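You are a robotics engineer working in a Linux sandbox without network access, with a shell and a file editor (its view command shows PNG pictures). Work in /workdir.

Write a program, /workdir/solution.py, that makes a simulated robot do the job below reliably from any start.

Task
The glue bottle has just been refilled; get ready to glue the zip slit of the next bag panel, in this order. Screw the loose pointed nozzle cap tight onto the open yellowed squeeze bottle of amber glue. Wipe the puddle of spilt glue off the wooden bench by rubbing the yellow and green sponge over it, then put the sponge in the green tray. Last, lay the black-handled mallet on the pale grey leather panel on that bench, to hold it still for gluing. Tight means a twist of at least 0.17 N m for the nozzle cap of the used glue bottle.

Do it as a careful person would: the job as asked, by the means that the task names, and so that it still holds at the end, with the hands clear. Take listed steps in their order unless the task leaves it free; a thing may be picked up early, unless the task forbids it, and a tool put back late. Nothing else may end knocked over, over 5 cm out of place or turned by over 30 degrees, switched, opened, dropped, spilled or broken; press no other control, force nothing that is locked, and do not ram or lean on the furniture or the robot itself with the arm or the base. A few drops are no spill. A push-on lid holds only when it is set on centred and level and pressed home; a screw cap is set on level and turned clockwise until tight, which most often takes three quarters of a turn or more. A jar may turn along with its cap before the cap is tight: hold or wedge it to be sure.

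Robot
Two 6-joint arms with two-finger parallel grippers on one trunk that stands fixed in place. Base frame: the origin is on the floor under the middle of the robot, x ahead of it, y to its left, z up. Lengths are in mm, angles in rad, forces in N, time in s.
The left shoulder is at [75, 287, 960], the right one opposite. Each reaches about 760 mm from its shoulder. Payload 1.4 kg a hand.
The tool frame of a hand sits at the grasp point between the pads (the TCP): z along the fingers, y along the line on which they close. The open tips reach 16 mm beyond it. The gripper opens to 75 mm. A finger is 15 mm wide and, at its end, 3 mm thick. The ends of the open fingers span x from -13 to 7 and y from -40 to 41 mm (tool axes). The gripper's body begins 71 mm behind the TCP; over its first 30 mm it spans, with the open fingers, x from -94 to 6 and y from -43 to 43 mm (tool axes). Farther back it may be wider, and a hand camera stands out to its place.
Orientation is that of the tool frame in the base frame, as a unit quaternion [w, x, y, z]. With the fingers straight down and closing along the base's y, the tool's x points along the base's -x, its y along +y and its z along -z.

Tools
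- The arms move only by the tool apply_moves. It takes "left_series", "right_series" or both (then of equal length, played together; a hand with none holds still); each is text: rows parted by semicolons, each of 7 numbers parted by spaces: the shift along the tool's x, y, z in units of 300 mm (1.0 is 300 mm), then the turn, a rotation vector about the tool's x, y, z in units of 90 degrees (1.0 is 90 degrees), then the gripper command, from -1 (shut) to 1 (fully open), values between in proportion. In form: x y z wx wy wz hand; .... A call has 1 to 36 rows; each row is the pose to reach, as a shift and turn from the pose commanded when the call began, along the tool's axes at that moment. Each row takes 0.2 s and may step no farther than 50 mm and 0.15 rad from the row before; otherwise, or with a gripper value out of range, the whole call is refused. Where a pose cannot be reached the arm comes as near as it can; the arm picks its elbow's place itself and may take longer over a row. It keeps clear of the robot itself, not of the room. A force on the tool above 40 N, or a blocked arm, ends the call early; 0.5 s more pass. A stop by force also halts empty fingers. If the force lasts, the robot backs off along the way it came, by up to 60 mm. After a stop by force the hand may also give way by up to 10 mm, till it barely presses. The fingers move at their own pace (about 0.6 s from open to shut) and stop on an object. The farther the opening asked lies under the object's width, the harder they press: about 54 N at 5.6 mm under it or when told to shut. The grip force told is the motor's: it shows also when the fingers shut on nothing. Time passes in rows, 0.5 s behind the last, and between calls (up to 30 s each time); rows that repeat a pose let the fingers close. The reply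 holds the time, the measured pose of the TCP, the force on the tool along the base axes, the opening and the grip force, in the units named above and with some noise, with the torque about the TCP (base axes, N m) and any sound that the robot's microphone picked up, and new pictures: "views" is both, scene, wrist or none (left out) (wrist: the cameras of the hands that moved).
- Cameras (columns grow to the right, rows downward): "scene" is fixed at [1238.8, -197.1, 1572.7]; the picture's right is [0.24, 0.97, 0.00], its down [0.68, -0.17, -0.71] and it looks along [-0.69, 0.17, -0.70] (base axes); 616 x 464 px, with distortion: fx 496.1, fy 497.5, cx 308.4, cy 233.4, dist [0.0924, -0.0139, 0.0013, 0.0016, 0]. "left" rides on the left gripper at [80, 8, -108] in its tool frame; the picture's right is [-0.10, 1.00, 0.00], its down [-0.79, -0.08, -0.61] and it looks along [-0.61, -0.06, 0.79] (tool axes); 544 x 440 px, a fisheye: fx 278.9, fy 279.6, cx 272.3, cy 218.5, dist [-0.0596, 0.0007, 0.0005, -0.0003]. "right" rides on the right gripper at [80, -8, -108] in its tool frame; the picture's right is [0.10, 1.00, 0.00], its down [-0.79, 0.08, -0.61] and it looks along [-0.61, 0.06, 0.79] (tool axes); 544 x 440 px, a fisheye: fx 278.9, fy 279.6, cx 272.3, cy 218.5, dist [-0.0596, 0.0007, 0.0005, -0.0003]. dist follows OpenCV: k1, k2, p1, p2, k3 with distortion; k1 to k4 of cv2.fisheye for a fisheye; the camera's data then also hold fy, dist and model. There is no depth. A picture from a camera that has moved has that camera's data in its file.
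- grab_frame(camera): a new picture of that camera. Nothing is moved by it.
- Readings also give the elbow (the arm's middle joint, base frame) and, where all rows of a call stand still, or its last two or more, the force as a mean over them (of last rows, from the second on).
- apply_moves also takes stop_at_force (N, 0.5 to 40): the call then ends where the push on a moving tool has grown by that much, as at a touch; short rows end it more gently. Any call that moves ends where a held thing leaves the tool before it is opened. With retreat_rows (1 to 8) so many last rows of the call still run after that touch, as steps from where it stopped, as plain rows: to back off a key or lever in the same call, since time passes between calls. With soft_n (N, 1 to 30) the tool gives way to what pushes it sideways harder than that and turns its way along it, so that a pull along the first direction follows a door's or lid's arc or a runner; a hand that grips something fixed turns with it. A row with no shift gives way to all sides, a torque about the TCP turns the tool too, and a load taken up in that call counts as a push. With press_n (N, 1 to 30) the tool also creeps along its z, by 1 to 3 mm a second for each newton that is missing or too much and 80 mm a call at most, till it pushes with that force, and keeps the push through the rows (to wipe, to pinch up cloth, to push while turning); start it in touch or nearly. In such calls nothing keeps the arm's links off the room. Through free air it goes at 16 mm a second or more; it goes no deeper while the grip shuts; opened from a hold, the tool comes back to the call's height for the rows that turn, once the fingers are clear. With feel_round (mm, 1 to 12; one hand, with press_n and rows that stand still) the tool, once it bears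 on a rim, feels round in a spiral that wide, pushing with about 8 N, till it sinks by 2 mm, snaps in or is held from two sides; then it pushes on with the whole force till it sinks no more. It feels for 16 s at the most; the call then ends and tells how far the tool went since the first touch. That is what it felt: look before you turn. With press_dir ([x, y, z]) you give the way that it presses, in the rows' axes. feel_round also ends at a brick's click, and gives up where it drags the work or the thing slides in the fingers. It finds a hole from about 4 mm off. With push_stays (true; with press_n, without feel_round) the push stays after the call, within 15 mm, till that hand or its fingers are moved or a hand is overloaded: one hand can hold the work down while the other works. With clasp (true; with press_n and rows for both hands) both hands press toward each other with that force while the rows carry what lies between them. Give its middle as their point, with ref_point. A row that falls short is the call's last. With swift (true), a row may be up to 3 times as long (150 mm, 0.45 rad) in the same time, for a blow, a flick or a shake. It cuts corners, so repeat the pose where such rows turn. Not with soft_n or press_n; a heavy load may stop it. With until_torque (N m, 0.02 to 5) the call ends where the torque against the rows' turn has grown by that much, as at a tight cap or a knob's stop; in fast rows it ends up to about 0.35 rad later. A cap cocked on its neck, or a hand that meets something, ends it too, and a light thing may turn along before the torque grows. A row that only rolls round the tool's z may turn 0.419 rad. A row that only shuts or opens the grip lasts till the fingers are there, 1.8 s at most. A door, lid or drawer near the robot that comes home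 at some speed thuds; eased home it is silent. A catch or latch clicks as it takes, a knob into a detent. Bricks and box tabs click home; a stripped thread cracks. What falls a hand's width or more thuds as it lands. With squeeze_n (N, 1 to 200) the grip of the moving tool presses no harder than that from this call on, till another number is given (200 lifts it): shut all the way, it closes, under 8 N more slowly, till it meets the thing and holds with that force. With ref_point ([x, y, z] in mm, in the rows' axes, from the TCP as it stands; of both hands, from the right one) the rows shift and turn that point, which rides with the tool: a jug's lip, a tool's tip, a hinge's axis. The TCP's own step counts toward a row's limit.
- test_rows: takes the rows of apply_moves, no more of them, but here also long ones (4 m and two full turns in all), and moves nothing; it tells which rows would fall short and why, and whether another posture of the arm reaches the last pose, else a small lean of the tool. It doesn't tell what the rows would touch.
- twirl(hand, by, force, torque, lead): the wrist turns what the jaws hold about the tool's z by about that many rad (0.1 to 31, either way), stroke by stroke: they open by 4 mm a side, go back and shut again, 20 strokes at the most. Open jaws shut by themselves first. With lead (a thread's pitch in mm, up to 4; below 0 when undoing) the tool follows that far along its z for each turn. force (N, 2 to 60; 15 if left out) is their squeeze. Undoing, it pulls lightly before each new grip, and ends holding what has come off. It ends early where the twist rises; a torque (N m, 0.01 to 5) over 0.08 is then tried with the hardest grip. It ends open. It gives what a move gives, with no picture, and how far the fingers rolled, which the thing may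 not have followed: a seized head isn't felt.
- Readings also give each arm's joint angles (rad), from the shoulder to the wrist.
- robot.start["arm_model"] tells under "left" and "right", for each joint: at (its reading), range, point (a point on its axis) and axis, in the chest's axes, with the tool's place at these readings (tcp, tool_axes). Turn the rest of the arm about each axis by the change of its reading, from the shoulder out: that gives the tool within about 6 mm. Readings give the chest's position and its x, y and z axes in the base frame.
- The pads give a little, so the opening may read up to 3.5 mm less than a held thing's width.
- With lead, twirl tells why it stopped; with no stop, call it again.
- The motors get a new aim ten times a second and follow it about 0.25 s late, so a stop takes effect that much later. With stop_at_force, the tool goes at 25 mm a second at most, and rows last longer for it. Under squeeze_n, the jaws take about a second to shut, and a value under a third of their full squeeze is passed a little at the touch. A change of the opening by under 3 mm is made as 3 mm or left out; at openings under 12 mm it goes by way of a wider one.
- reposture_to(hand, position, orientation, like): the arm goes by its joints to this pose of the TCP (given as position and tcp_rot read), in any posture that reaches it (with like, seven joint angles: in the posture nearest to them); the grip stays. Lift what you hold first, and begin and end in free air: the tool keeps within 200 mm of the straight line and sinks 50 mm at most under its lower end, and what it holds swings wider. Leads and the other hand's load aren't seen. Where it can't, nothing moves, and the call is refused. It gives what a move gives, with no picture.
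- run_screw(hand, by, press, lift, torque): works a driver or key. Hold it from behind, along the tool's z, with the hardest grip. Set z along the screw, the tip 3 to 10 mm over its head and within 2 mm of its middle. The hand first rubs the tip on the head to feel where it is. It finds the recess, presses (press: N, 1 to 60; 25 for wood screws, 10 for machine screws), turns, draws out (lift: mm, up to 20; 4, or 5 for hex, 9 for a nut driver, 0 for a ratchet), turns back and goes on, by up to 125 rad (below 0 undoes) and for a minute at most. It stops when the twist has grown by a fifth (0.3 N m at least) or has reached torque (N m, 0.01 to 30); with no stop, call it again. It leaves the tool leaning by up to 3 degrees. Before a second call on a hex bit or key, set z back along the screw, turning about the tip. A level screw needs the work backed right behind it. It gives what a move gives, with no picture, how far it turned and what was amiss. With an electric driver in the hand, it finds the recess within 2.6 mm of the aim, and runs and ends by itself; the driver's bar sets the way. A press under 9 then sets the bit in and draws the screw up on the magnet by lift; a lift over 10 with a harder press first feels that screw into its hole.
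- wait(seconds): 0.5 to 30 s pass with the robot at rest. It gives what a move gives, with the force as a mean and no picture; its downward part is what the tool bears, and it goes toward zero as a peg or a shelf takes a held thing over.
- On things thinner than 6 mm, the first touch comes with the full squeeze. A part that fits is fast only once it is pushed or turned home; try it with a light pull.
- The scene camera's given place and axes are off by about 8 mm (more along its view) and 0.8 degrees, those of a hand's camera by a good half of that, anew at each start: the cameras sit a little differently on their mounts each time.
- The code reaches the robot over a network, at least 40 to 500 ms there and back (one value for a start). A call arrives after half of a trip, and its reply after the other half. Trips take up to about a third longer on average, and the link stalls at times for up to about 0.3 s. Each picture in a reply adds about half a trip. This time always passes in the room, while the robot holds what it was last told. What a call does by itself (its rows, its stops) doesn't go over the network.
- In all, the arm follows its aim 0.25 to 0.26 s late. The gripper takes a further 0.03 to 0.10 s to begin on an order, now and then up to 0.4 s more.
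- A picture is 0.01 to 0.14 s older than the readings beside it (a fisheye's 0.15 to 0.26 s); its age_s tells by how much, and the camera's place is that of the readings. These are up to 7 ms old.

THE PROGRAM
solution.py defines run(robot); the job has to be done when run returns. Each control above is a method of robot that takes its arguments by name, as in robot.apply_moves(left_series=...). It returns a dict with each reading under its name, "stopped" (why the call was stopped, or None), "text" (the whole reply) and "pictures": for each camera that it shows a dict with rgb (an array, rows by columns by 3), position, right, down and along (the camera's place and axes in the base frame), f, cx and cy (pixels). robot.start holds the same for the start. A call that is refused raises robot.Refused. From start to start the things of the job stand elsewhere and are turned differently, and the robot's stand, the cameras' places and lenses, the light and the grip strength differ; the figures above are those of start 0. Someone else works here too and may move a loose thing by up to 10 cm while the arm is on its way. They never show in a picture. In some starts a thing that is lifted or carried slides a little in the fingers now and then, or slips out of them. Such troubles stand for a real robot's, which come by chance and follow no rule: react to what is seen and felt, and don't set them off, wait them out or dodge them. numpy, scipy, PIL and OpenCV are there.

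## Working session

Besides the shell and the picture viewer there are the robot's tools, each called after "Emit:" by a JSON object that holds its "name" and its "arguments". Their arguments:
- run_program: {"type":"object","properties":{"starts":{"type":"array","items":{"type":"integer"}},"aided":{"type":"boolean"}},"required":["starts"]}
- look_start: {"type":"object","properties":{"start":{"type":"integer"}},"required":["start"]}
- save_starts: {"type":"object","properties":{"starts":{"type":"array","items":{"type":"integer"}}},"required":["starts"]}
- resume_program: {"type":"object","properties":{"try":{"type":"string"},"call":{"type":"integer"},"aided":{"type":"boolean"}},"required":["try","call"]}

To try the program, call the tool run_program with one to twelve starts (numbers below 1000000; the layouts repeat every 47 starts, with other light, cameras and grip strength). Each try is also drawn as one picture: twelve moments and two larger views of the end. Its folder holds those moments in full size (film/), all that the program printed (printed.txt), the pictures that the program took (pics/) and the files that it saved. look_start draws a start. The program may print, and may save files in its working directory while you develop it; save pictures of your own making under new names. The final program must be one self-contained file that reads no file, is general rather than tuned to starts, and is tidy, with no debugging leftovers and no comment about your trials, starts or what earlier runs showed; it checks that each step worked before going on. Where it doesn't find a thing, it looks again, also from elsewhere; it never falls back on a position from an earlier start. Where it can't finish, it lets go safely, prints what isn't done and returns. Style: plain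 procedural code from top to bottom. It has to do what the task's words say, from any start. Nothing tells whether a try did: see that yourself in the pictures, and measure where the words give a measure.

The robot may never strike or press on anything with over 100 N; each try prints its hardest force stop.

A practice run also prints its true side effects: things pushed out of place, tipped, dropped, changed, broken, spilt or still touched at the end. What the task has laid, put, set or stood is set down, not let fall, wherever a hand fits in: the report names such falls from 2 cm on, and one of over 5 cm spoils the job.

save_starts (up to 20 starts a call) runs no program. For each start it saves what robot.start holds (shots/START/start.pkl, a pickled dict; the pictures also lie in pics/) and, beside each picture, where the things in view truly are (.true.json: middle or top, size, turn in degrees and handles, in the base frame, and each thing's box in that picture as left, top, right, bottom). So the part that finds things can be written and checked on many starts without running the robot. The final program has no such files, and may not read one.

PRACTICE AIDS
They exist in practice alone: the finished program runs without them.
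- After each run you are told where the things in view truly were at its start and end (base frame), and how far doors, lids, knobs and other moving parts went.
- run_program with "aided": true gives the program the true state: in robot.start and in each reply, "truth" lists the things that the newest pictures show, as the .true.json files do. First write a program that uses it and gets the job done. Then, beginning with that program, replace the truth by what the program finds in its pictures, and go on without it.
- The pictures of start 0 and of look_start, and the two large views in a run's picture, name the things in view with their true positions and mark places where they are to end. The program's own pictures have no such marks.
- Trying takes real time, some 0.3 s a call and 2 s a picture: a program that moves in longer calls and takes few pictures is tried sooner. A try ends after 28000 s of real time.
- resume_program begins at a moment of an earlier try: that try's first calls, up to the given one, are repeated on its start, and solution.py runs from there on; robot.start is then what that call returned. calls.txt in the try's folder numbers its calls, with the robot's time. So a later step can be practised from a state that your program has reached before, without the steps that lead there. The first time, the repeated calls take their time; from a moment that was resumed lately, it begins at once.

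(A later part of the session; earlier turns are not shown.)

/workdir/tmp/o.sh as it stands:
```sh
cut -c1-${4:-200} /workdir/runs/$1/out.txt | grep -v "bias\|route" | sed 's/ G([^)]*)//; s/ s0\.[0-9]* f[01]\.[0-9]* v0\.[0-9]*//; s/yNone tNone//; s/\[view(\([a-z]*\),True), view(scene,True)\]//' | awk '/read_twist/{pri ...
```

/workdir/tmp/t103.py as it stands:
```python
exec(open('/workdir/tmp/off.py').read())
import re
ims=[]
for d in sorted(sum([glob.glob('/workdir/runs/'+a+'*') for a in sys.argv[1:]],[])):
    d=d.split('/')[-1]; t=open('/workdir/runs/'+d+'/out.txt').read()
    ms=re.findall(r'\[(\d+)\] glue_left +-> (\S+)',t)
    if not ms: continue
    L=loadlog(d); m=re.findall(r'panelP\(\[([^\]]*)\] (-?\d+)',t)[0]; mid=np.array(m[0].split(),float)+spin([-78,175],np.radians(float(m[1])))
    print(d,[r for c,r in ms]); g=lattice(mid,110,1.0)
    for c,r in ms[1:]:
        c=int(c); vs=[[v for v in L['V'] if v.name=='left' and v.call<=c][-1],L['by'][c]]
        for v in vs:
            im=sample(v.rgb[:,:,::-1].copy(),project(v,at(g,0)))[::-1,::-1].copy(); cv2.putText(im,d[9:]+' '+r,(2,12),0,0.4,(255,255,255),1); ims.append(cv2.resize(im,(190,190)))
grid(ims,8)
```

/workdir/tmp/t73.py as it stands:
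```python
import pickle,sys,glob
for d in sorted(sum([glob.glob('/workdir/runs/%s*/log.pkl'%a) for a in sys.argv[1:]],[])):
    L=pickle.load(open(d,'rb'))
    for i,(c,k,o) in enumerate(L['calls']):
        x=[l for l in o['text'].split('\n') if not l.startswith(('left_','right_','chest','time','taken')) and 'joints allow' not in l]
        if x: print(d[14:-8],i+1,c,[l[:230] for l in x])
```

```bash
cd /workdir; python tmp/t111.py | grep 054_; python tmp/t85.py 054; python tmp/t73.py 054 | head -20;  sh tmp/o.sh 054_start732 | grep -v "best_wipe\|^ [a-z]\|^arr\|check_on" | cut -c1-200 | sed -n '/sponge_in_tray/,$p';  sh tmp/o.sh 054_start745 | grep -v "best_wipe\|^ [a-z]\|^arr\|check_on" | cut -c1-200 | sed -n '/sponge_in_tray/,$p'; python tmp/t103.py 054
```

```text
 13.1 054_start713 op 13.5 lean 44 roll 2 tips [1.  1.4] 
 13.4 054_start745 op 13.4 lean 50 roll -3 tips [0.5 1.1] 
 13.7 054_start714 op 13.7 lean 45 roll 2 tips [0.4 0.8] 
 13.8 054_start731 op 13.6 lean 48 roll -1 tips [0.4 0.7] 
 13.8 054_start732 op 30.5 lean 45 roll -4 tips [-0.3  1.7] 
 14.3 054_start732 op 30.5 lean 44 roll -4 tips [-0.7  1.2] DROP
 14.5 054_start728 op 30.5 lean 45 roll -2 tips [-0.3  1. ] 
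054_start713 turns 0.52 lean ['-11'] tips 110 109 109 109 109 108
054_start714 turns 0.51 lean ['0'] tips 110 112 110 110 110 113 111 111 111
054_start728 turns 1.51 lean ['0'] tips 110 110 110 110 110 110 111 110 111 109 110 111 112 111
054_start731 turns 0.50 lean ['-11'] tips 111 111 111 111 110 111 111 111
054_start732 turns 1.48 lean ['40'] tips 109 110 110 109 108 109 110 110 108 109 110 110 109 109 109 109
054_start745 turns 0.51 lean ['0'] tips 109 110 110 112 111 113 109
054_start732 346 apply_moves ['stopped in row 8 (right hand): the held thing left the tool; the commanded pose is now the measured one']
[307] sponge_in_tray  -> True  
[307] usable  -> [G(mallet p[-49.   2.  23.] z[ 0.72 -0.17 -0.67] c16.0),, G(mallet p[-61.   0.  19.] z[ 0.72  0.   -0.69] c12.1), G(mallet p[-11
[307] best_slide  -> [G(mallet p[-109.  -30.   20.] z[ 0.    0.47 -0.88] c1.9), [P([ 657.8 -516.8] 271 b0), P([ 617.8 -476.8] 291 b0), P([ 577.8 -436.8] 311 b0), P([ 577.8 -436.8] 331 b0), P([ 577.8 -
[313] lower right P([ 657.4 -516.5] 271 b0) [55, 42] -> 40.25 tcp[ 612.5 -408.2   60.7] op54.0 F[-7.8, 1.5, -0.4]  
[321] lower right P([ 658.2 -516.6] 271 b0) [30, 20, 10, 0] -> 2.18 tcp[ 629.3 -408.7   22.6] op54.0 F[4.4, -0.7, -0.8]  
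[322] shut_on right -> None tcp[ 629.5 -408.2   22.8] op30.7 F[3.2, -1.7, -0.2]  
[325] let_go right P([ 575.4 -443.7] -9 b0) -> None tcp[ 463.8 -453.1   22.4] op53.8 F[-0.8, 0.9, -1.2] 
[335] lower right P([ 580.  -435.9] -5 b0) [55, 42] -> 45.76 tcp[ 478.  -377.8   64.9] op53.8 F[0.1, 0.4, 2.1]  
[343] lower right P([ 578.1 -435.8] -5 b0) [30, 20, 10, 0] -> -0.43 tcp[ 471.8 -393.9   18.7] op53.8 F[4.0, 1.0, -1.2]  
[345] shut_on right -> None tcp[ 473.9 -393.9   16.6] op30.5 F[-5.7, 0.2, 3.6]  
[347] anchor right -> None adrift False 
the right arm stopped: stopped in row 8 (right hand): the held thing left the tool; the commanded pose is now the measured one; trying again
[366] cap_on_bottle  -> True None 
[366] take_stock  -> None bottleP([ 576.8 -212.5] 0 b0) true 
[] 5.0s
[366] usable  -> [G(mallet p[-49.   2.  23.] z[ 0.72 -0.17 -0.67] c16.0),, G(mallet p[-61.   0.  19.] z[ 0.72  0.   -0.69] c12.1), G(mallet p[-11
[366] best_slide  -> [G(mallet p[-49.   0.  20.] z[ 0.21  0.   -0.98] c0.5), [P([ 586.  -347.2] 343 b0), P([ 546.  -347.2] 363 b0)]]  
[372] lower right P([ 586.3 -347.2] 343 b0) [55, 42] -> 40.86 tcp[ 538.7 -332.8   61. ] op44.4 F[-1.4, -0.2, 1.2]  
[380] lower right P([ 586.4 -347.2] 343 b0) [30, 20, 10, 0] -> 0.07 tcp[ 538.7 -332.2   20.2] op44.4 F[1.5, -0.4, -1.6]  
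[381] shut_on right -> None tcp[ 539.3 -332.1   21.2] op13.4 F[2.0, 0.1, 0.4]  
[384] let_go right P([ 547.7 -345.8] 3 b0) -> None tcp[ 489.2 -350.    18.4] op44.4 F[3.9, -1.0, -1.5] 
[393] lower right P([ 548.6 -339.5] 6 b0) [55, 42] -> 42.89 tcp[ 436.3 -302.9   62. ] op54.5 F[-0.2, -0.1, 2.8]  
[401] lower right P([ 549.4 -338.8] 7 b0) [30, 20, 10, 0] -> -0.17 tcp[ 438.3 -319.4   19. ] op54.5 F[3.7, 0.9, -1.8]  
[403] shut_on right -> None tcp[ 437.7 -319.4   17. ] op30.5 F[1.5, 1.2, 3.6]  
[404] check_hold right -> None tcp[ 430.6 -282.4   85.4] op30.5 F[0.2, -0.3, -5.0] 
[406] check_hold right -> None tcp[587.9 -37.   96. ] op30.5 F[-6.0, -4.2, -2.5] 
[414] lower right P([691.5  46.8] 72 b3) [50, 35, 20, 1] -> 5.31 tcp[627.8 -46.5  24.9] op30.5 F[-11.3, -6.7, -1.1]  
[416] let_go right P([693.5  49.8] 71 b3) -> None tcp[626.9 -46.5  17. ] op54.5 F[3.4, 2.2, 1.4] 
[421] lay_mallet  -> None overhang -19 P([694.9  50. ] 71 b3)P([697.7  24.8] 73 b0) 16.2s
Done: cap tight, spill wiped, sponge in the tray, mallet on the panel.
[421] cpu 66 pictures 78 time 735.3
[253] sponge_in_tray  -> True  
[253] usable  -> [G(mallet p[-47.   2.  24.] z[ 0.66 -0.18 -0.73] c13.6),, G(mallet p[-49.   2.  23.] z[ 0.72 -0.17 -0.67] c11.1), G(mallet p[-11
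[253] best_slide  -> [G(mallet p[-109.  -30.   20.] z[ 0.    0.47 -0.88] c1.9), [P([ 719.3 -299.7] 329 b0), P([ 679.3 -339.7] 349 b0), P([ 639.3 -379.7] 349 b0), P([ 639.3 -419.7] 349 b0), P([ 639.3 -
[259] lower right P([ 718.9 -299.4] 328 b0) [55, 42] -> 38.62 tcp[ 602.3 -275.3   59. ] op54.2 F[-7.3, 0.2, -0.7]  
[267] lower right P([ 719.1 -299.3] 329 b0) [30, 20, 10, 0] -> -1.63 tcp[ 610.2 -268.3   18.8] op54.0 F[7.4, -0.8, 2.1]  
[268] shut_on right -> None tcp[ 611.6 -268.2   18.8] op31.0 F[-5.5, -0.2, 0.3]  
[271] let_go right P([ 638.9 -462.7] -12 b0) -> None tcp[ 530.9 -471.9   19.7] op54.0 F[7.5, -3.8, 0.5] 
[281] lower right P([ 641.6 -459.9] -11 b0) [55, 42] -> 41.01 tcp[ 557.6 -442.2   60.2] op43.9 F[-2.0, -0.5, -0.7]  
[289] lower right P([ 641.6 -460. ] -11 b0) [30, 20, 10, 0] -> 0.88 tcp[ 575.  -446.6   20. ] op43.9 F[0.2, -0.5, -0.7]  
[291] shut_on right -> None tcp[ 574.  -447.1   16.5] op13.4 F[-1.3, 0.3, 3.8]  
[292] check_hold right -> None tcp[ 539.1 -439.4   87.8] op13.4 F[4.9, -1.3, -5.3] 
[294] check_hold right -> None tcp[641.2 -79.5 101.4] op13.4 F[-8.4, -2.4, -3.4] 
[302] lower right P([703.9   7.3] 53 b3) [50, 35, 20, 1] -> 10.42 tcp[664.5 -46.1  29.9] op13.4 F[-10.9, -5.0, -1.7]  
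[304] let_go right P([705.4   7.5] 52 b3) -> None tcp[662.9 -43.6  17.7] op44.4 F[7.8, 1.9, 1.3] 
[309] lay_mallet  -> None overhang -7 P([710.2   4.3] 55 b3)P([702.4 -10.1] 70 b0) 15.8s
Done: cap tight, spill wiped, sponge in the tray, mallet on the panel.
[309] cpu 45 pictures 61 time 636.7
054_start713 ['arr2128', 'arr23', '[]']
054_start714 ['arr2021', 'arr129', '[]']
054_start728 ['arr2073', 'arr183', '[]']
054_start731 ['arr2106', 'arr159', '[]']
054_start732 ['arr2079', 'arr119', '[]']
054_start745 ['arr1986', 'arr235', '[]']
```

View /workdir/runs/054_start745/film.png

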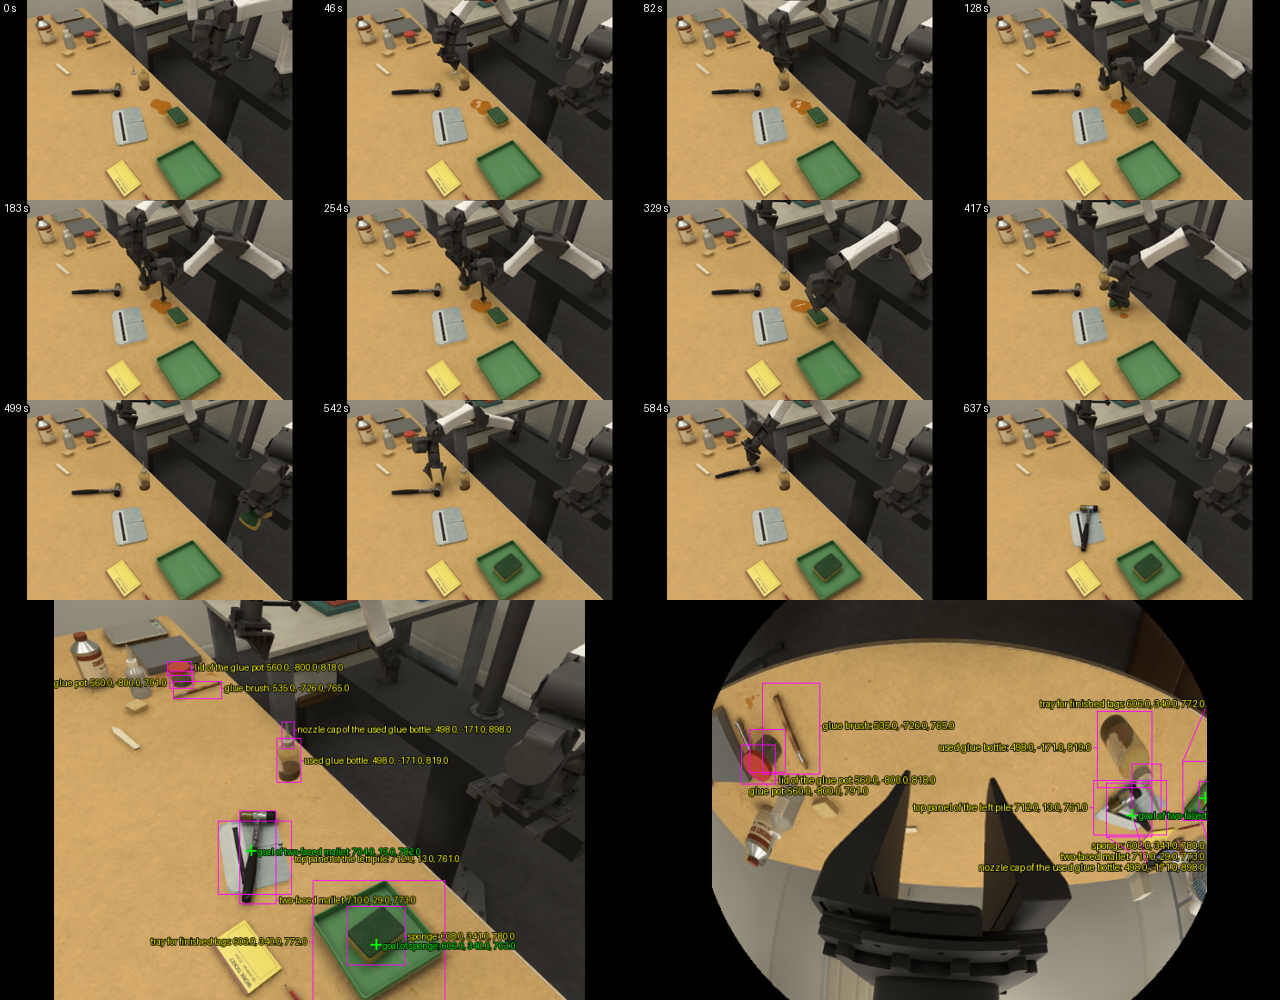

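```bash
cd /workdir && cat build.sh && wc -l src/*.py && ls runs | tail -10 && free -m
```

```text
cd /workdir; if [ "$1" = dev ]; then cat src/[a-g]_*.py src/dev.py src/devrun.py $2 > solution.py; else cat src/[a-g]_*.py > solution.py; fi; python -m py_compile solution.py
   313 src/a_core.py
    96 src/b_body.py
   130 src/c_move.py
   154 src/d_look.py
    30 src/dev.py
    69 src/devrun.py
   349 src/e_find.py
    22 src/exp.py
    47 src/exp_cap.py
    23 src/exp_head.py
    62 src/exp_twist.py
   351 src/f_plan.py
   534 src/g_steps.py
    33 src/hook1.py
    25 src/hook2.py
    24 src/hook3.py
    25 src/hook4.py
     6 src/hook5.py
     3 src/hook6.py
  2296 total
053_start715
053_start718
053_start727
053_start733
054_start713
054_start714
054_start728
054_start731
054_start732
054_start745
               total        used        free      shared  buff/cache   available
Mem:            3984         364         778          13        3082        3620
Swap:              0           0           0
```

```bash
cd /workdir && sh build.sh && python tmp/lint.py; awk 'length>120' solution.py | head; wc solution.py; sed -n 1,420p solution.py
```

```text
attrs never read set()
 1927 11541 86903 solution.py
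"""Cap the glue bottle, wipe up the spilt glue, and weight the leather panel with the mallet.

The arms' readings are some degrees off, so every picture is first located against the grain of
the bench top. All places below are in that bench map's frame (mm, close to the base frame).
"""
import contextlib
import copy
import functools
import heapq
import itertools
from types import SimpleNamespace

import cv2
import numpy as np
from scipy.optimize import least_squares, minimize
from scipy.spatial.distance import cdist
from scipy.spatial.transform import Rotation

cv2.setNumThreads(1)

BENCH = 760.0                      # height of the bench top
UP = np.array([0.0, 0.0, 1.0])
FINGERS_DOWN = np.diag([-1.0, 1.0, -1.0])
JOINTS = [0, 1, 3, 4, 5, 6]        # the six real joints among the seven that are read
MIDDLE = np.array([0, 0.7, 1.3, 0.7, np.pi / 2, 0])    # their angles with the arm and hand straight ahead
OPEN_TIPS = np.array([[7.0, -39.3, 16.0], [7.0, 39.3, 16.0]])   # tool frame, corners facing the camera

CELL = 1.5                         # mm per cell of the bench map
MAP_X, MAP_Y = np.arange(230, 1020, CELL), np.arange(-780, 680, CELL)
MAP_XY = np.stack(np.meshgrid(MAP_X, MAP_Y, indexing="ij"), -1).astype(np.float32)

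world = SimpleNamespace(robot=None, read={}, arms={}, scene=None, grain=None, weight=None, things={},
                        puddle=None, glue=None, tried=[], screwed=0.0)


class Trouble(Exception):
    """A step cannot be finished."""


# ---------------------------------------------------------------- geometry and cameras

def turn(vector):
    return Rotation.from_rotvec(vector).as_matrix()


def rotvec(R):
    return Rotation.from_matrix(R).as_rotvec()


def about_up(angle):
    return np.array([[np.cos(angle), -np.sin(angle), 0], [np.sin(angle), np.cos(angle), 0], [0, 0, 1]])


def unit(v):
    return np.asarray(v, float) / (np.linalg.norm(v, axis=-1, keepdims=True) + 1e-12)


def heading(angle):
    return np.array([np.cos(angle), np.sin(angle)])


def direction(v):
    return np.arctan2(v[1], v[0])


def wrapped(angle, period=2 * np.pi):
    return (angle + period / 2) % period - period / 2


def spin(xy, angle):
    return np.asarray(xy)[..., :2] @ np.array([[np.cos(angle), np.sin(angle)], [-np.sin(angle), np.cos(angle)]])


def at(xy, height):
    """The point(s) at that height over the bench."""
    xy = np.asarray(xy)[..., :2]
    return np.concatenate([xy, np.full(xy.shape[:-1] + (1,), BENCH + height, np.float32)], -1)


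def hand_axes(yaw, lean=0.0, toward=None):
    """Fingers down with the hand's body toward yaw, then tips swung out by lean toward a heading."""
    toward = yaw if toward is None else toward
    return turn(lean * np.array([np.sin(toward), -np.cos(toward), 0])) @ about_up(yaw) @ FINGERS_DOWN


def to_pixels(view, X):
    """Pixels of points given in the camera's own axes."""
    d = view.dist
    if view.fisheye:
        r = np.hypot(X[..., 0], X[..., 1]) + 1e-6
        t = np.arctan2(r, X[..., 2])
        s = t * t
        k = t * (1 + s * (d[0] + s * (d[1] + s * (d[2] + s * d[3])))) / r
        x, y = X[..., 0] * k, X[..., 1] * k
    else:
        z = np.maximum(X[..., 2], 1.0)
        a, b = np.clip(X[..., 0] / z, -1.5, 1.5), np.clip(X[..., 1] / z, -1.5, 1.5)
        s = np.minimum(a * a + b * b, 1.5)
        k = 1 + s * (d[0] + s * (d[1] + s * d[4]))
        x = a * k + 2 * d[2] * a * b + d[3] * (s + 2 * a * a)
        y = b * k + d[2] * (s + 2 * b * b) + 2 * d[3] * a * b
    return np.stack([view.fx * x + view.cx, view.fy * y + view.cy], -1)


def project(view, X):
    X = np.asarray(X, np.float32)
    return to_pixels(view, (X - view.p.astype(np.float32)) @ view.R.astype(np.float32))


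def sample(image, uv, outside=0.0):
    """The image's values at these pixels, interpolated."""
    flat = np.asarray(uv, np.float32).reshape(-1, 2)
    grid = np.resize(flat, (len(flat) // 1024 + 1, 1024, 2))
    out = cv2.remap(image, grid, None, cv2.INTER_LINEAR, borderMode=cv2.BORDER_CONSTANT, borderValue=(outside,) * 4)
    return out.reshape((-1,) + image.shape[2:])[:len(flat)].reshape(uv.shape[:-1] + image.shape[2:])


def on_bench(rays, p, R):
    """Where rays (camera axes) from a camera at p, R meet the bench top."""
    v = rays @ R.T
    return p[:2] + v[:, :2] * ((BENCH - p[2]) / np.minimum(v[:, 2], -0.02))[:, None]


def rays_to(view, xy):
    return unit((at(xy, 0) - view.p) @ view.R)


def nudged(p, R, x):
    """A pose shifted by x[:3] and turned by x[3:], given as mm at a radius of 200 mm."""
    return p + x[:3], turn(x[3:] / 200) @ R


def pose_gap(p, R, p0, R0):
    return np.r_[p - p0, 200 * rotvec(R @ R0.T)]


def make_view(picture, name):
    """A picture with its lens, its pose as told, and its colours relative to the bench's."""
    u, _, vt = np.linalg.svd(np.array([picture["right"], picture["down"], picture["along"]], float).T)
    view = SimpleNamespace(name=name, rgb=picture["rgb"], p=np.array(picture["position"], float), R=u @ vt,
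                           fx=picture["f"], fy=picture.get("fy", picture["f"]), cx=picture["cx"], cy=picture["cy"],
                           dist=[float(d) for d in picture.get("dist", [0] * 5)],
                           fisheye=picture.get("model") == "fisheye", located=False)
    soft = np.log(cv2.GaussianBlur(view.rgb.astype(np.float32), (0, 0), 0.8) + 6)
    red, yellow, light = soft[..., 0] - soft[..., 1], soft[..., 1] - soft[..., 2], soft[..., 1]
    tan = (red > 0.03) & (red < 0.38) & (yellow > 0.2) & (yellow < 0.75) & (soft[..., 0] > np.log(120))
    if tan.sum() < 500:
        tan = light > np.median(light)
    view.red, view.yellow, view.light = (c - np.median(c[tan]) for c in (red, yellow, light))
    view.wood = (np.abs(view.red) < 0.07) & (np.abs(view.yellow) < 0.1) & (view.light > -0.5)
    return view


# ---------------------------------------------------------------- locating a camera by the bench's grain

def grain_of(view):
    """The bench's grain as this view shows it from above, and how finely it shows each cell."""
    X = at(MAP_XY, 0)
    uv = project(view, X)
    far2 = ((X - view.p.astype(np.float32)) ** 2).sum(-1)
    pixel = far2 / (view.fx * float(view.p[2] - BENCH))
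    wood = cv2.erode(view.wood.astype(np.uint8), np.ones((5, 5), np.uint8)).astype(np.float32)
    seen = ((sample(wood, uv) > 0.9) & (pixel < 6)).astype(np.float32)
    grey = np.log(view.rgb.astype(np.float32).mean(2) + 4)
    grey = sample(cv2.GaussianBlur(grey, (0, 0), 0.6), uv) * seen
    fine, broad = (cv2.GaussianBlur(grey, (0, 0), s) / (cv2.GaussianBlur(seen, (0, 0), s) + 1e-6) for s in (0.9, 4))
    grain = (fine - broad) * seen
    spread = 1.48 * np.median(np.abs(grain[seen > 0])) if seen.any() else 1.0
    grain = np.clip(grain / (spread + 1e-6), -3, 3)
    seen *= cv2.dilate(cv2.GaussianBlur(np.abs(grain), (0, 0), 1.5), np.ones((5, 5), np.uint8)) < 1.9   # no shadow rims
    return grain * seen, seen / (2 + pixel ** 2)


def match_grain(a, seen_a, b, seen_b, reach, stride=18):
    """Places in map a, and the places within reach cells of them where map b shows the same grain."""
    half = 15
    w = half + reach
    cover = [cv2.blur((s > 0).astype(np.float32), (2 * half + 1,) * 2) for s in (seen_a, seen_b)]
    pairs = []
    for i, j in itertools.product(range(w, a.shape[0] - w, stride), range(w, a.shape[1] - w, stride)):
        if cover[0][i, j] < 0.65 or cover[1][i, j] < 0.55:
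            continue
        s = cv2.matchTemplate(b[i - w:i + w + 1, j - w:j + w + 1], a[i - half:i + half + 1, j - half:j + half + 1],
                              cv2.TM_CCORR_NORMED)
        m, n = np.unravel_index(s.argmax(), s.shape)
        if s[m, n] > 0.28 and min(m, n) > 0 and max(m, n) < 2 * reach:
            peak = [0.5 * (lo - hi) / (lo - 2 * s[m, n] + hi - 1e-9)
                    for lo, hi in ((s[m - 1, n], s[m + 1, n]), (s[m, n - 1], s[m, n + 1]))]
            pairs.append([MAP_XY[i, j], MAP_XY[i, j] + CELL * (np.array([m, n]) + peak - reach)])
    pairs = np.array(pairs, float).reshape(-1, 2, 2)
    return pairs[:, 0], pairs[:, 1]


def fit_to_map(view, reach):
    """Move the view's pose till its grain lies on the map's. Tells whether that succeeded."""
    for k, cells in enumerate((reach, 5, 3)):
        here, there = match_grain(*grain_of(view), world.grain, world.weight, cells, 18 if k == 0 else 13)
        if len(here) < 10:
            return False
        if k == 0:
            _, agree = cv2.findHomography(here, there, cv2.RANSAC, 2.5, maxIters=4000)
            if agree is None or agree.sum() < max(9, 0.2 * len(here)):
                return False
            here, there = here[agree.ravel() > 0], there[agree.ravel() > 0]
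        rays = rays_to(view, here)
        fit = least_squares(lambda x: np.r_[(on_bench(rays, *nudged(view.p, view.R, x)) - there).ravel(), 0.02 * x],
                            np.zeros(6), loss="soft_l1" if k == 0 else "cauchy", f_scale=0.7)
        view.p, view.R = nudged(view.p, view.R, fit.x)
    view.support = int((np.linalg.norm(fit.fun[:-6].reshape(-1, 2), axis=1) < 1.3).sum())
    return view.support >= max(16, 0.4 * len(here))


def locate(view, widely=False):
    """Find the view's true pose from the one it has; widely, also from guesses some degrees away."""
    p, R = view.p, view.R
    guesses = sorted(itertools.product((0, -1, 1), repeat=3), key=np.linalg.norm) if widely else [(0, 0, 0)]
    for guess in guesses:
        view.p, view.R = p, turn(np.radians([3.5, 3.5, 5]) * guess) @ R
        if fit_to_map(view, 26 if widely else 14):
            view.located = True
            return True
    view.p, view.R = p, R
    return False


def add_to_map(view):
    grain, weight = grain_of(view)
    total = world.weight + weight
    world.grain = (world.grain * world.weight + grain * weight) / (total + 1e-9)
    world.weight = total


# ---------------------------------------------------------------- the arms' kinematics

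def make_arm(name, start):
    model = start["arm_model"][name]
    C, c = np.array(start["chest axes"]).T, np.array(start["chest position"])
    u, _, vt = np.linalg.svd(C @ np.array(model["tool_axes"]).T)
    arm = SimpleNamespace(name=name, zero=np.array(model["at"])[JOINTS], limits=np.array(model["range"])[JOINTS],
                          points=np.array(model["point"])[JOINTS] @ C.T + c,
                          axes=unit(np.array(model["axis"])[JOINTS] @ C.T), tcp=C @ model["tcp"] + c, tool=u @ vt,
                          bias=np.zeros(6), grip=1.0, spread=75, load=None, burden=0.0, adrift=False)
    p, arm.middle_axes, points, axes = chain(arm, MIDDLE)
    wrist = points[5] + axes[5] * ((points[4] - points[5]) @ axes[5])
    arm.wrist = (wrist - p) @ arm.middle_axes
    in_tool = axes @ arm.middle_axes
    arm.senses = np.sign(np.r_[axes[0, 2], axes[1:4, 1], in_tool[4, 0], in_tool[5, 2]])
    in_arms_plane = [x - points[0, 0] - 1j * z for x, _, z in (*points[1:4], wrist)]
    arm.links = np.diff(in_arms_plane, prepend=0)
    arm.aim, arm.aimed, arm.trail = read_pose(arm), read_joints(arm), np.zeros(6)
    view = make_view(start["pictures"][name], name)
    arm.lens_p, arm.lens_R = arm.aim[1].T @ (view.p - arm.aim[0]), arm.aim[1].T @ view.R
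    return arm


def chain(arm, q):
    """The tool's place and axes at these joint angles, and each joint's point and axis."""
    R, t, points, axes = np.eye(3), np.zeros(3), [], []
    for step, point, axis in zip(turn(arm.axes * (q - arm.zero)[:, None]), arm.points, arm.axes):
        points.append(R @ point + t)
        axes.append(R @ axis)
        t, R = t + R @ (point - step @ point), R @ step
    return R @ arm.tcp + t, R @ arm.tool, np.array(points), np.array(axes)


def bearing(arm, p):
    return direction(p[:2] - arm.points[0, :2])


def joints_for(arm, p, R, margin=0.06):
    """True joint angles for a pose, elbow up and clear of the limits, or None."""
    wrist = p + R @ arm.wrist
    yaw = bearing(arm, wrist)
    M = arm.middle_axes.T @ about_up(-yaw) @ R
    pitch, swing, roll = np.arctan2(M[0, 2], M[2, 2]), np.arcsin(np.clip(-M[1, 2], -1, 1)), np.arctan2(M[1, 0], M[1, 1])
    shoulder, upper, fore, last = arm.links
    span = np.linalg.norm((wrist - arm.points[0])[:2]) - 1j * wrist[2] - shoulder - last * np.exp(1j * pitch)
    cosine = (abs(span) ** 2 - abs(upper) ** 2 - abs(fore) ** 2) / (2 * abs(upper * fore))
    if abs(cosine) > 1:
        return None
    elbow = np.arccos(cosine) - np.angle(fore / upper)
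    lift = np.angle(span / (upper + fore * np.exp(1j * elbow)))
    q = MIDDLE + arm.senses * [yaw, lift, elbow, wrapped(pitch - lift - elbow), swing, roll]
    inside = (q > arm.limits[:, 0] + arm.bias + margin) & (q < arm.limits[:, 1] + arm.bias - margin)
    return q if inside.all() and q[2] > 0.38 else None


def read_joints(arm):
    return np.array(world.read[arm.name + "_joint angles"])[JOINTS]


def true_joints(arm):
    return read_joints(arm) + arm.bias


def read_pose(arm):
    w, x, y, z = world.read[arm.name + "_tcp_rot"]
    return np.array(world.read[arm.name + "_position"]), Rotation.from_quat([x, y, z, w]).as_matrix()


def tool_pose(arm):
    """Where the tool truly is: the reading, corrected by the joints' known bias."""
    q = read_joints(arm)
    p, R = chain(arm, q + arm.bias)[:2]
    return read_pose(arm)[0] + p - chain(arm, q)[0], R


def camera_pose(arm, p, R):
    return p + R @ arm.lens_p, R @ arm.lens_R


def opening(arm):
    return world.read[arm.name + "_opening"]


# ---------------------------------------------------------------- the robot's body and what stands in its way

# Each thing as upright blocks in its own frame: x, y, half length, half width, corner radius, height.
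BLOCKS = {"bottle": [(0, 0, 32, 32, 32, 90), (0, 0, 24, 24, 24, 98), (0, 0, 16, 16, 16, 121)],
          "cap": [(0, 0, 16, 16, 16, 15), (0, 0, 5, 5, 5, 67)],
          "tray": [(0, 0, 91, 91, 8, 25)],
          "panel": [(0, 0, 107, 72, 14, 5)],
          "sponge": [(0, 0, 46, 31, 8, 32)],
          "mallet": [(-109, 0, 15.5, 42.5, 6, 32), (-52, 0, 43, 6.5, 0, 22), (57, 0, 68, 11.5, 8, 28)]}


def outside(xy, blocks):
    """Distance of points from each block's footprint, below 0 inside it."""
    blocks = np.asarray(blocks, float)
    d = np.abs(xy[..., None, :] - blocks[:, :2]) - blocks[:, 2:4] + blocks[:, 4:5]
    return np.linalg.norm(np.maximum(d, 0), axis=-1) + np.minimum(d.max(-1), 0) - blocks[:, 4]


@functools.cache
def bare_hand(side, width):
    balls = [(x, y, -80, 21, 0) for x in (-77, -55, -33, -11) for y in (-26, 0, 26)]
    balls += [(-44, 0, -105, 32, 0), (-44, 0, -135, 34, 0), (84, side * 8, -115, 17, 0)]
    balls += [(x, side * 8, -114, 8, 0) for x in (5, 20, 35, 50, 65)]
    for finger in (-1, 1):
        balls += [(x, finger * (width / 2 + 10), -51, 11, 0) for x in range(-82, 0, 16)]
        for z in (14, 9, 2, -7, -19, -33):
            r, back = 1.5 + (16 - z) * 0.147, 13 + (16 - z) * 0.55
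            balls += [(x, finger * (width / 2 + r), z, r, 1) for x in np.linspace(r - back, 8 - r, 4)]
    return np.array(balls, float)


def hand_balls(arm, width, grasp=None):
    """Balls (x, y, z, radius; tool frame) round the hand at this opening and round what it holds in this grasp.

    A fifth number is 1 for the parts that are meant to touch things: the fingers and the load.
    """
    balls = [bare_hand(1 if arm.name == "left" else -1, round(width))]
    for x, y, length, across, _, height in BLOCKS[grasp.name] if grasp else []:
        r = min(length, across, height / 2)
        spots = (np.linspace(r - half, half - r, int(1.4 * half / r)) for half in (length, across))
        balls += [(*([x + u, y + v, height - r] - grasp.p) @ grasp.R, r, 1) for u, v in itertools.product(*spots)]
    return np.vstack(balls)


def own_balls(arm):
    return hand_balls(arm, opening(arm), arm.load)


def body_balls(arm, q, hand):
    """The hand's balls and more round the arm, in the base frame, at these true joint angles."""
    p, R, points, axes = chain(arm, q)
    wrist = points[5] - 35 * R[:, 2]
    elbow = points[2] + 35 * np.cross(unit(points[3] - points[2]), axes[2])
    links = [np.linspace([*wrist, 36, 0], [*wrist + 1.7 * (points[4] - wrist), 39, 0], 3),
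             np.linspace([*wrist, 36, 0], [*points[3], 40, 0], 3)[1:],
             np.linspace([*points[3], 40, 0], [*elbow, 48, 0], 7)[1:],
             np.linspace([*points[2], 50, 0], [*points[1], 44, 0], 6)[1:]]
    return np.vstack([np.c_[hand[:, :3] @ R.T + p, hand[:, 3:]]] + links)


def other_arm(arm):
    return world.arms["left" if arm.name == "right" else "right"]


def other_balls(arm):
    other = other_arm(arm)
    return body_balls(other, true_joints(other), own_balls(other))


def gap_between(a, b):
    return (cdist(a[:, :3], b[:, :3]) - a[:, 3:4] - b[:, 3]).min()


def gap_to(balls, thing):
    beside = outside(spin(balls[:, :2] - thing.xy, -thing.yaw), BLOCKS[thing.name])
    above = balls[:, 2:3] - BENCH - thing.base - np.array(BLOCKS[thing.name])[:, 5]
    return (np.hypot(beside.clip(0), above.clip(0)) + np.maximum(beside, above).clip(None, 0) - balls[:, 3:4]).min()


def clearance(balls, touching=()):
    """Least gap between balls and the bench or the things; fingers and load may meet the ones named."""
    rigid = balls[balls[:, 4] == 0]
    part = rigid if "bench" in touching else balls
    return min([(part[:, 2] - part[:, 3]).min() - BENCH]
               + [gap_to(rigid if thing.name in touching else balls, thing) for thing in world.things.values()])


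def room(arm, poses, hand, touching=()):
    """Least clearance of the arm over these poses; far below 0 if one of them is out of reach."""
    postures = list(itertools.takewhile(lambda q: q is not None, (joints_for(arm, *pose) for pose in poses)))
    if len(postures) < len(poses):
        return -1000.0
    balls = np.vstack([body_balls(arm, q, hand) for q in postures])
    return min(clearance(balls, touching), gap_between(balls, other_balls(arm)))


# ---------------------------------------------------------------- moving

STIFFNESS = np.array([70, 70, 70, 20, 20, 20.0])      # of the joints, N m per rad
DRAG = np.array([2, 11, 5, 3.5, 3.5, 4]) / 1000       # rad by which friction makes each joint trail


def note(reply):
    world.read.update({key: value for key, value in reply.items() if key != "pictures"})
    return reply
```

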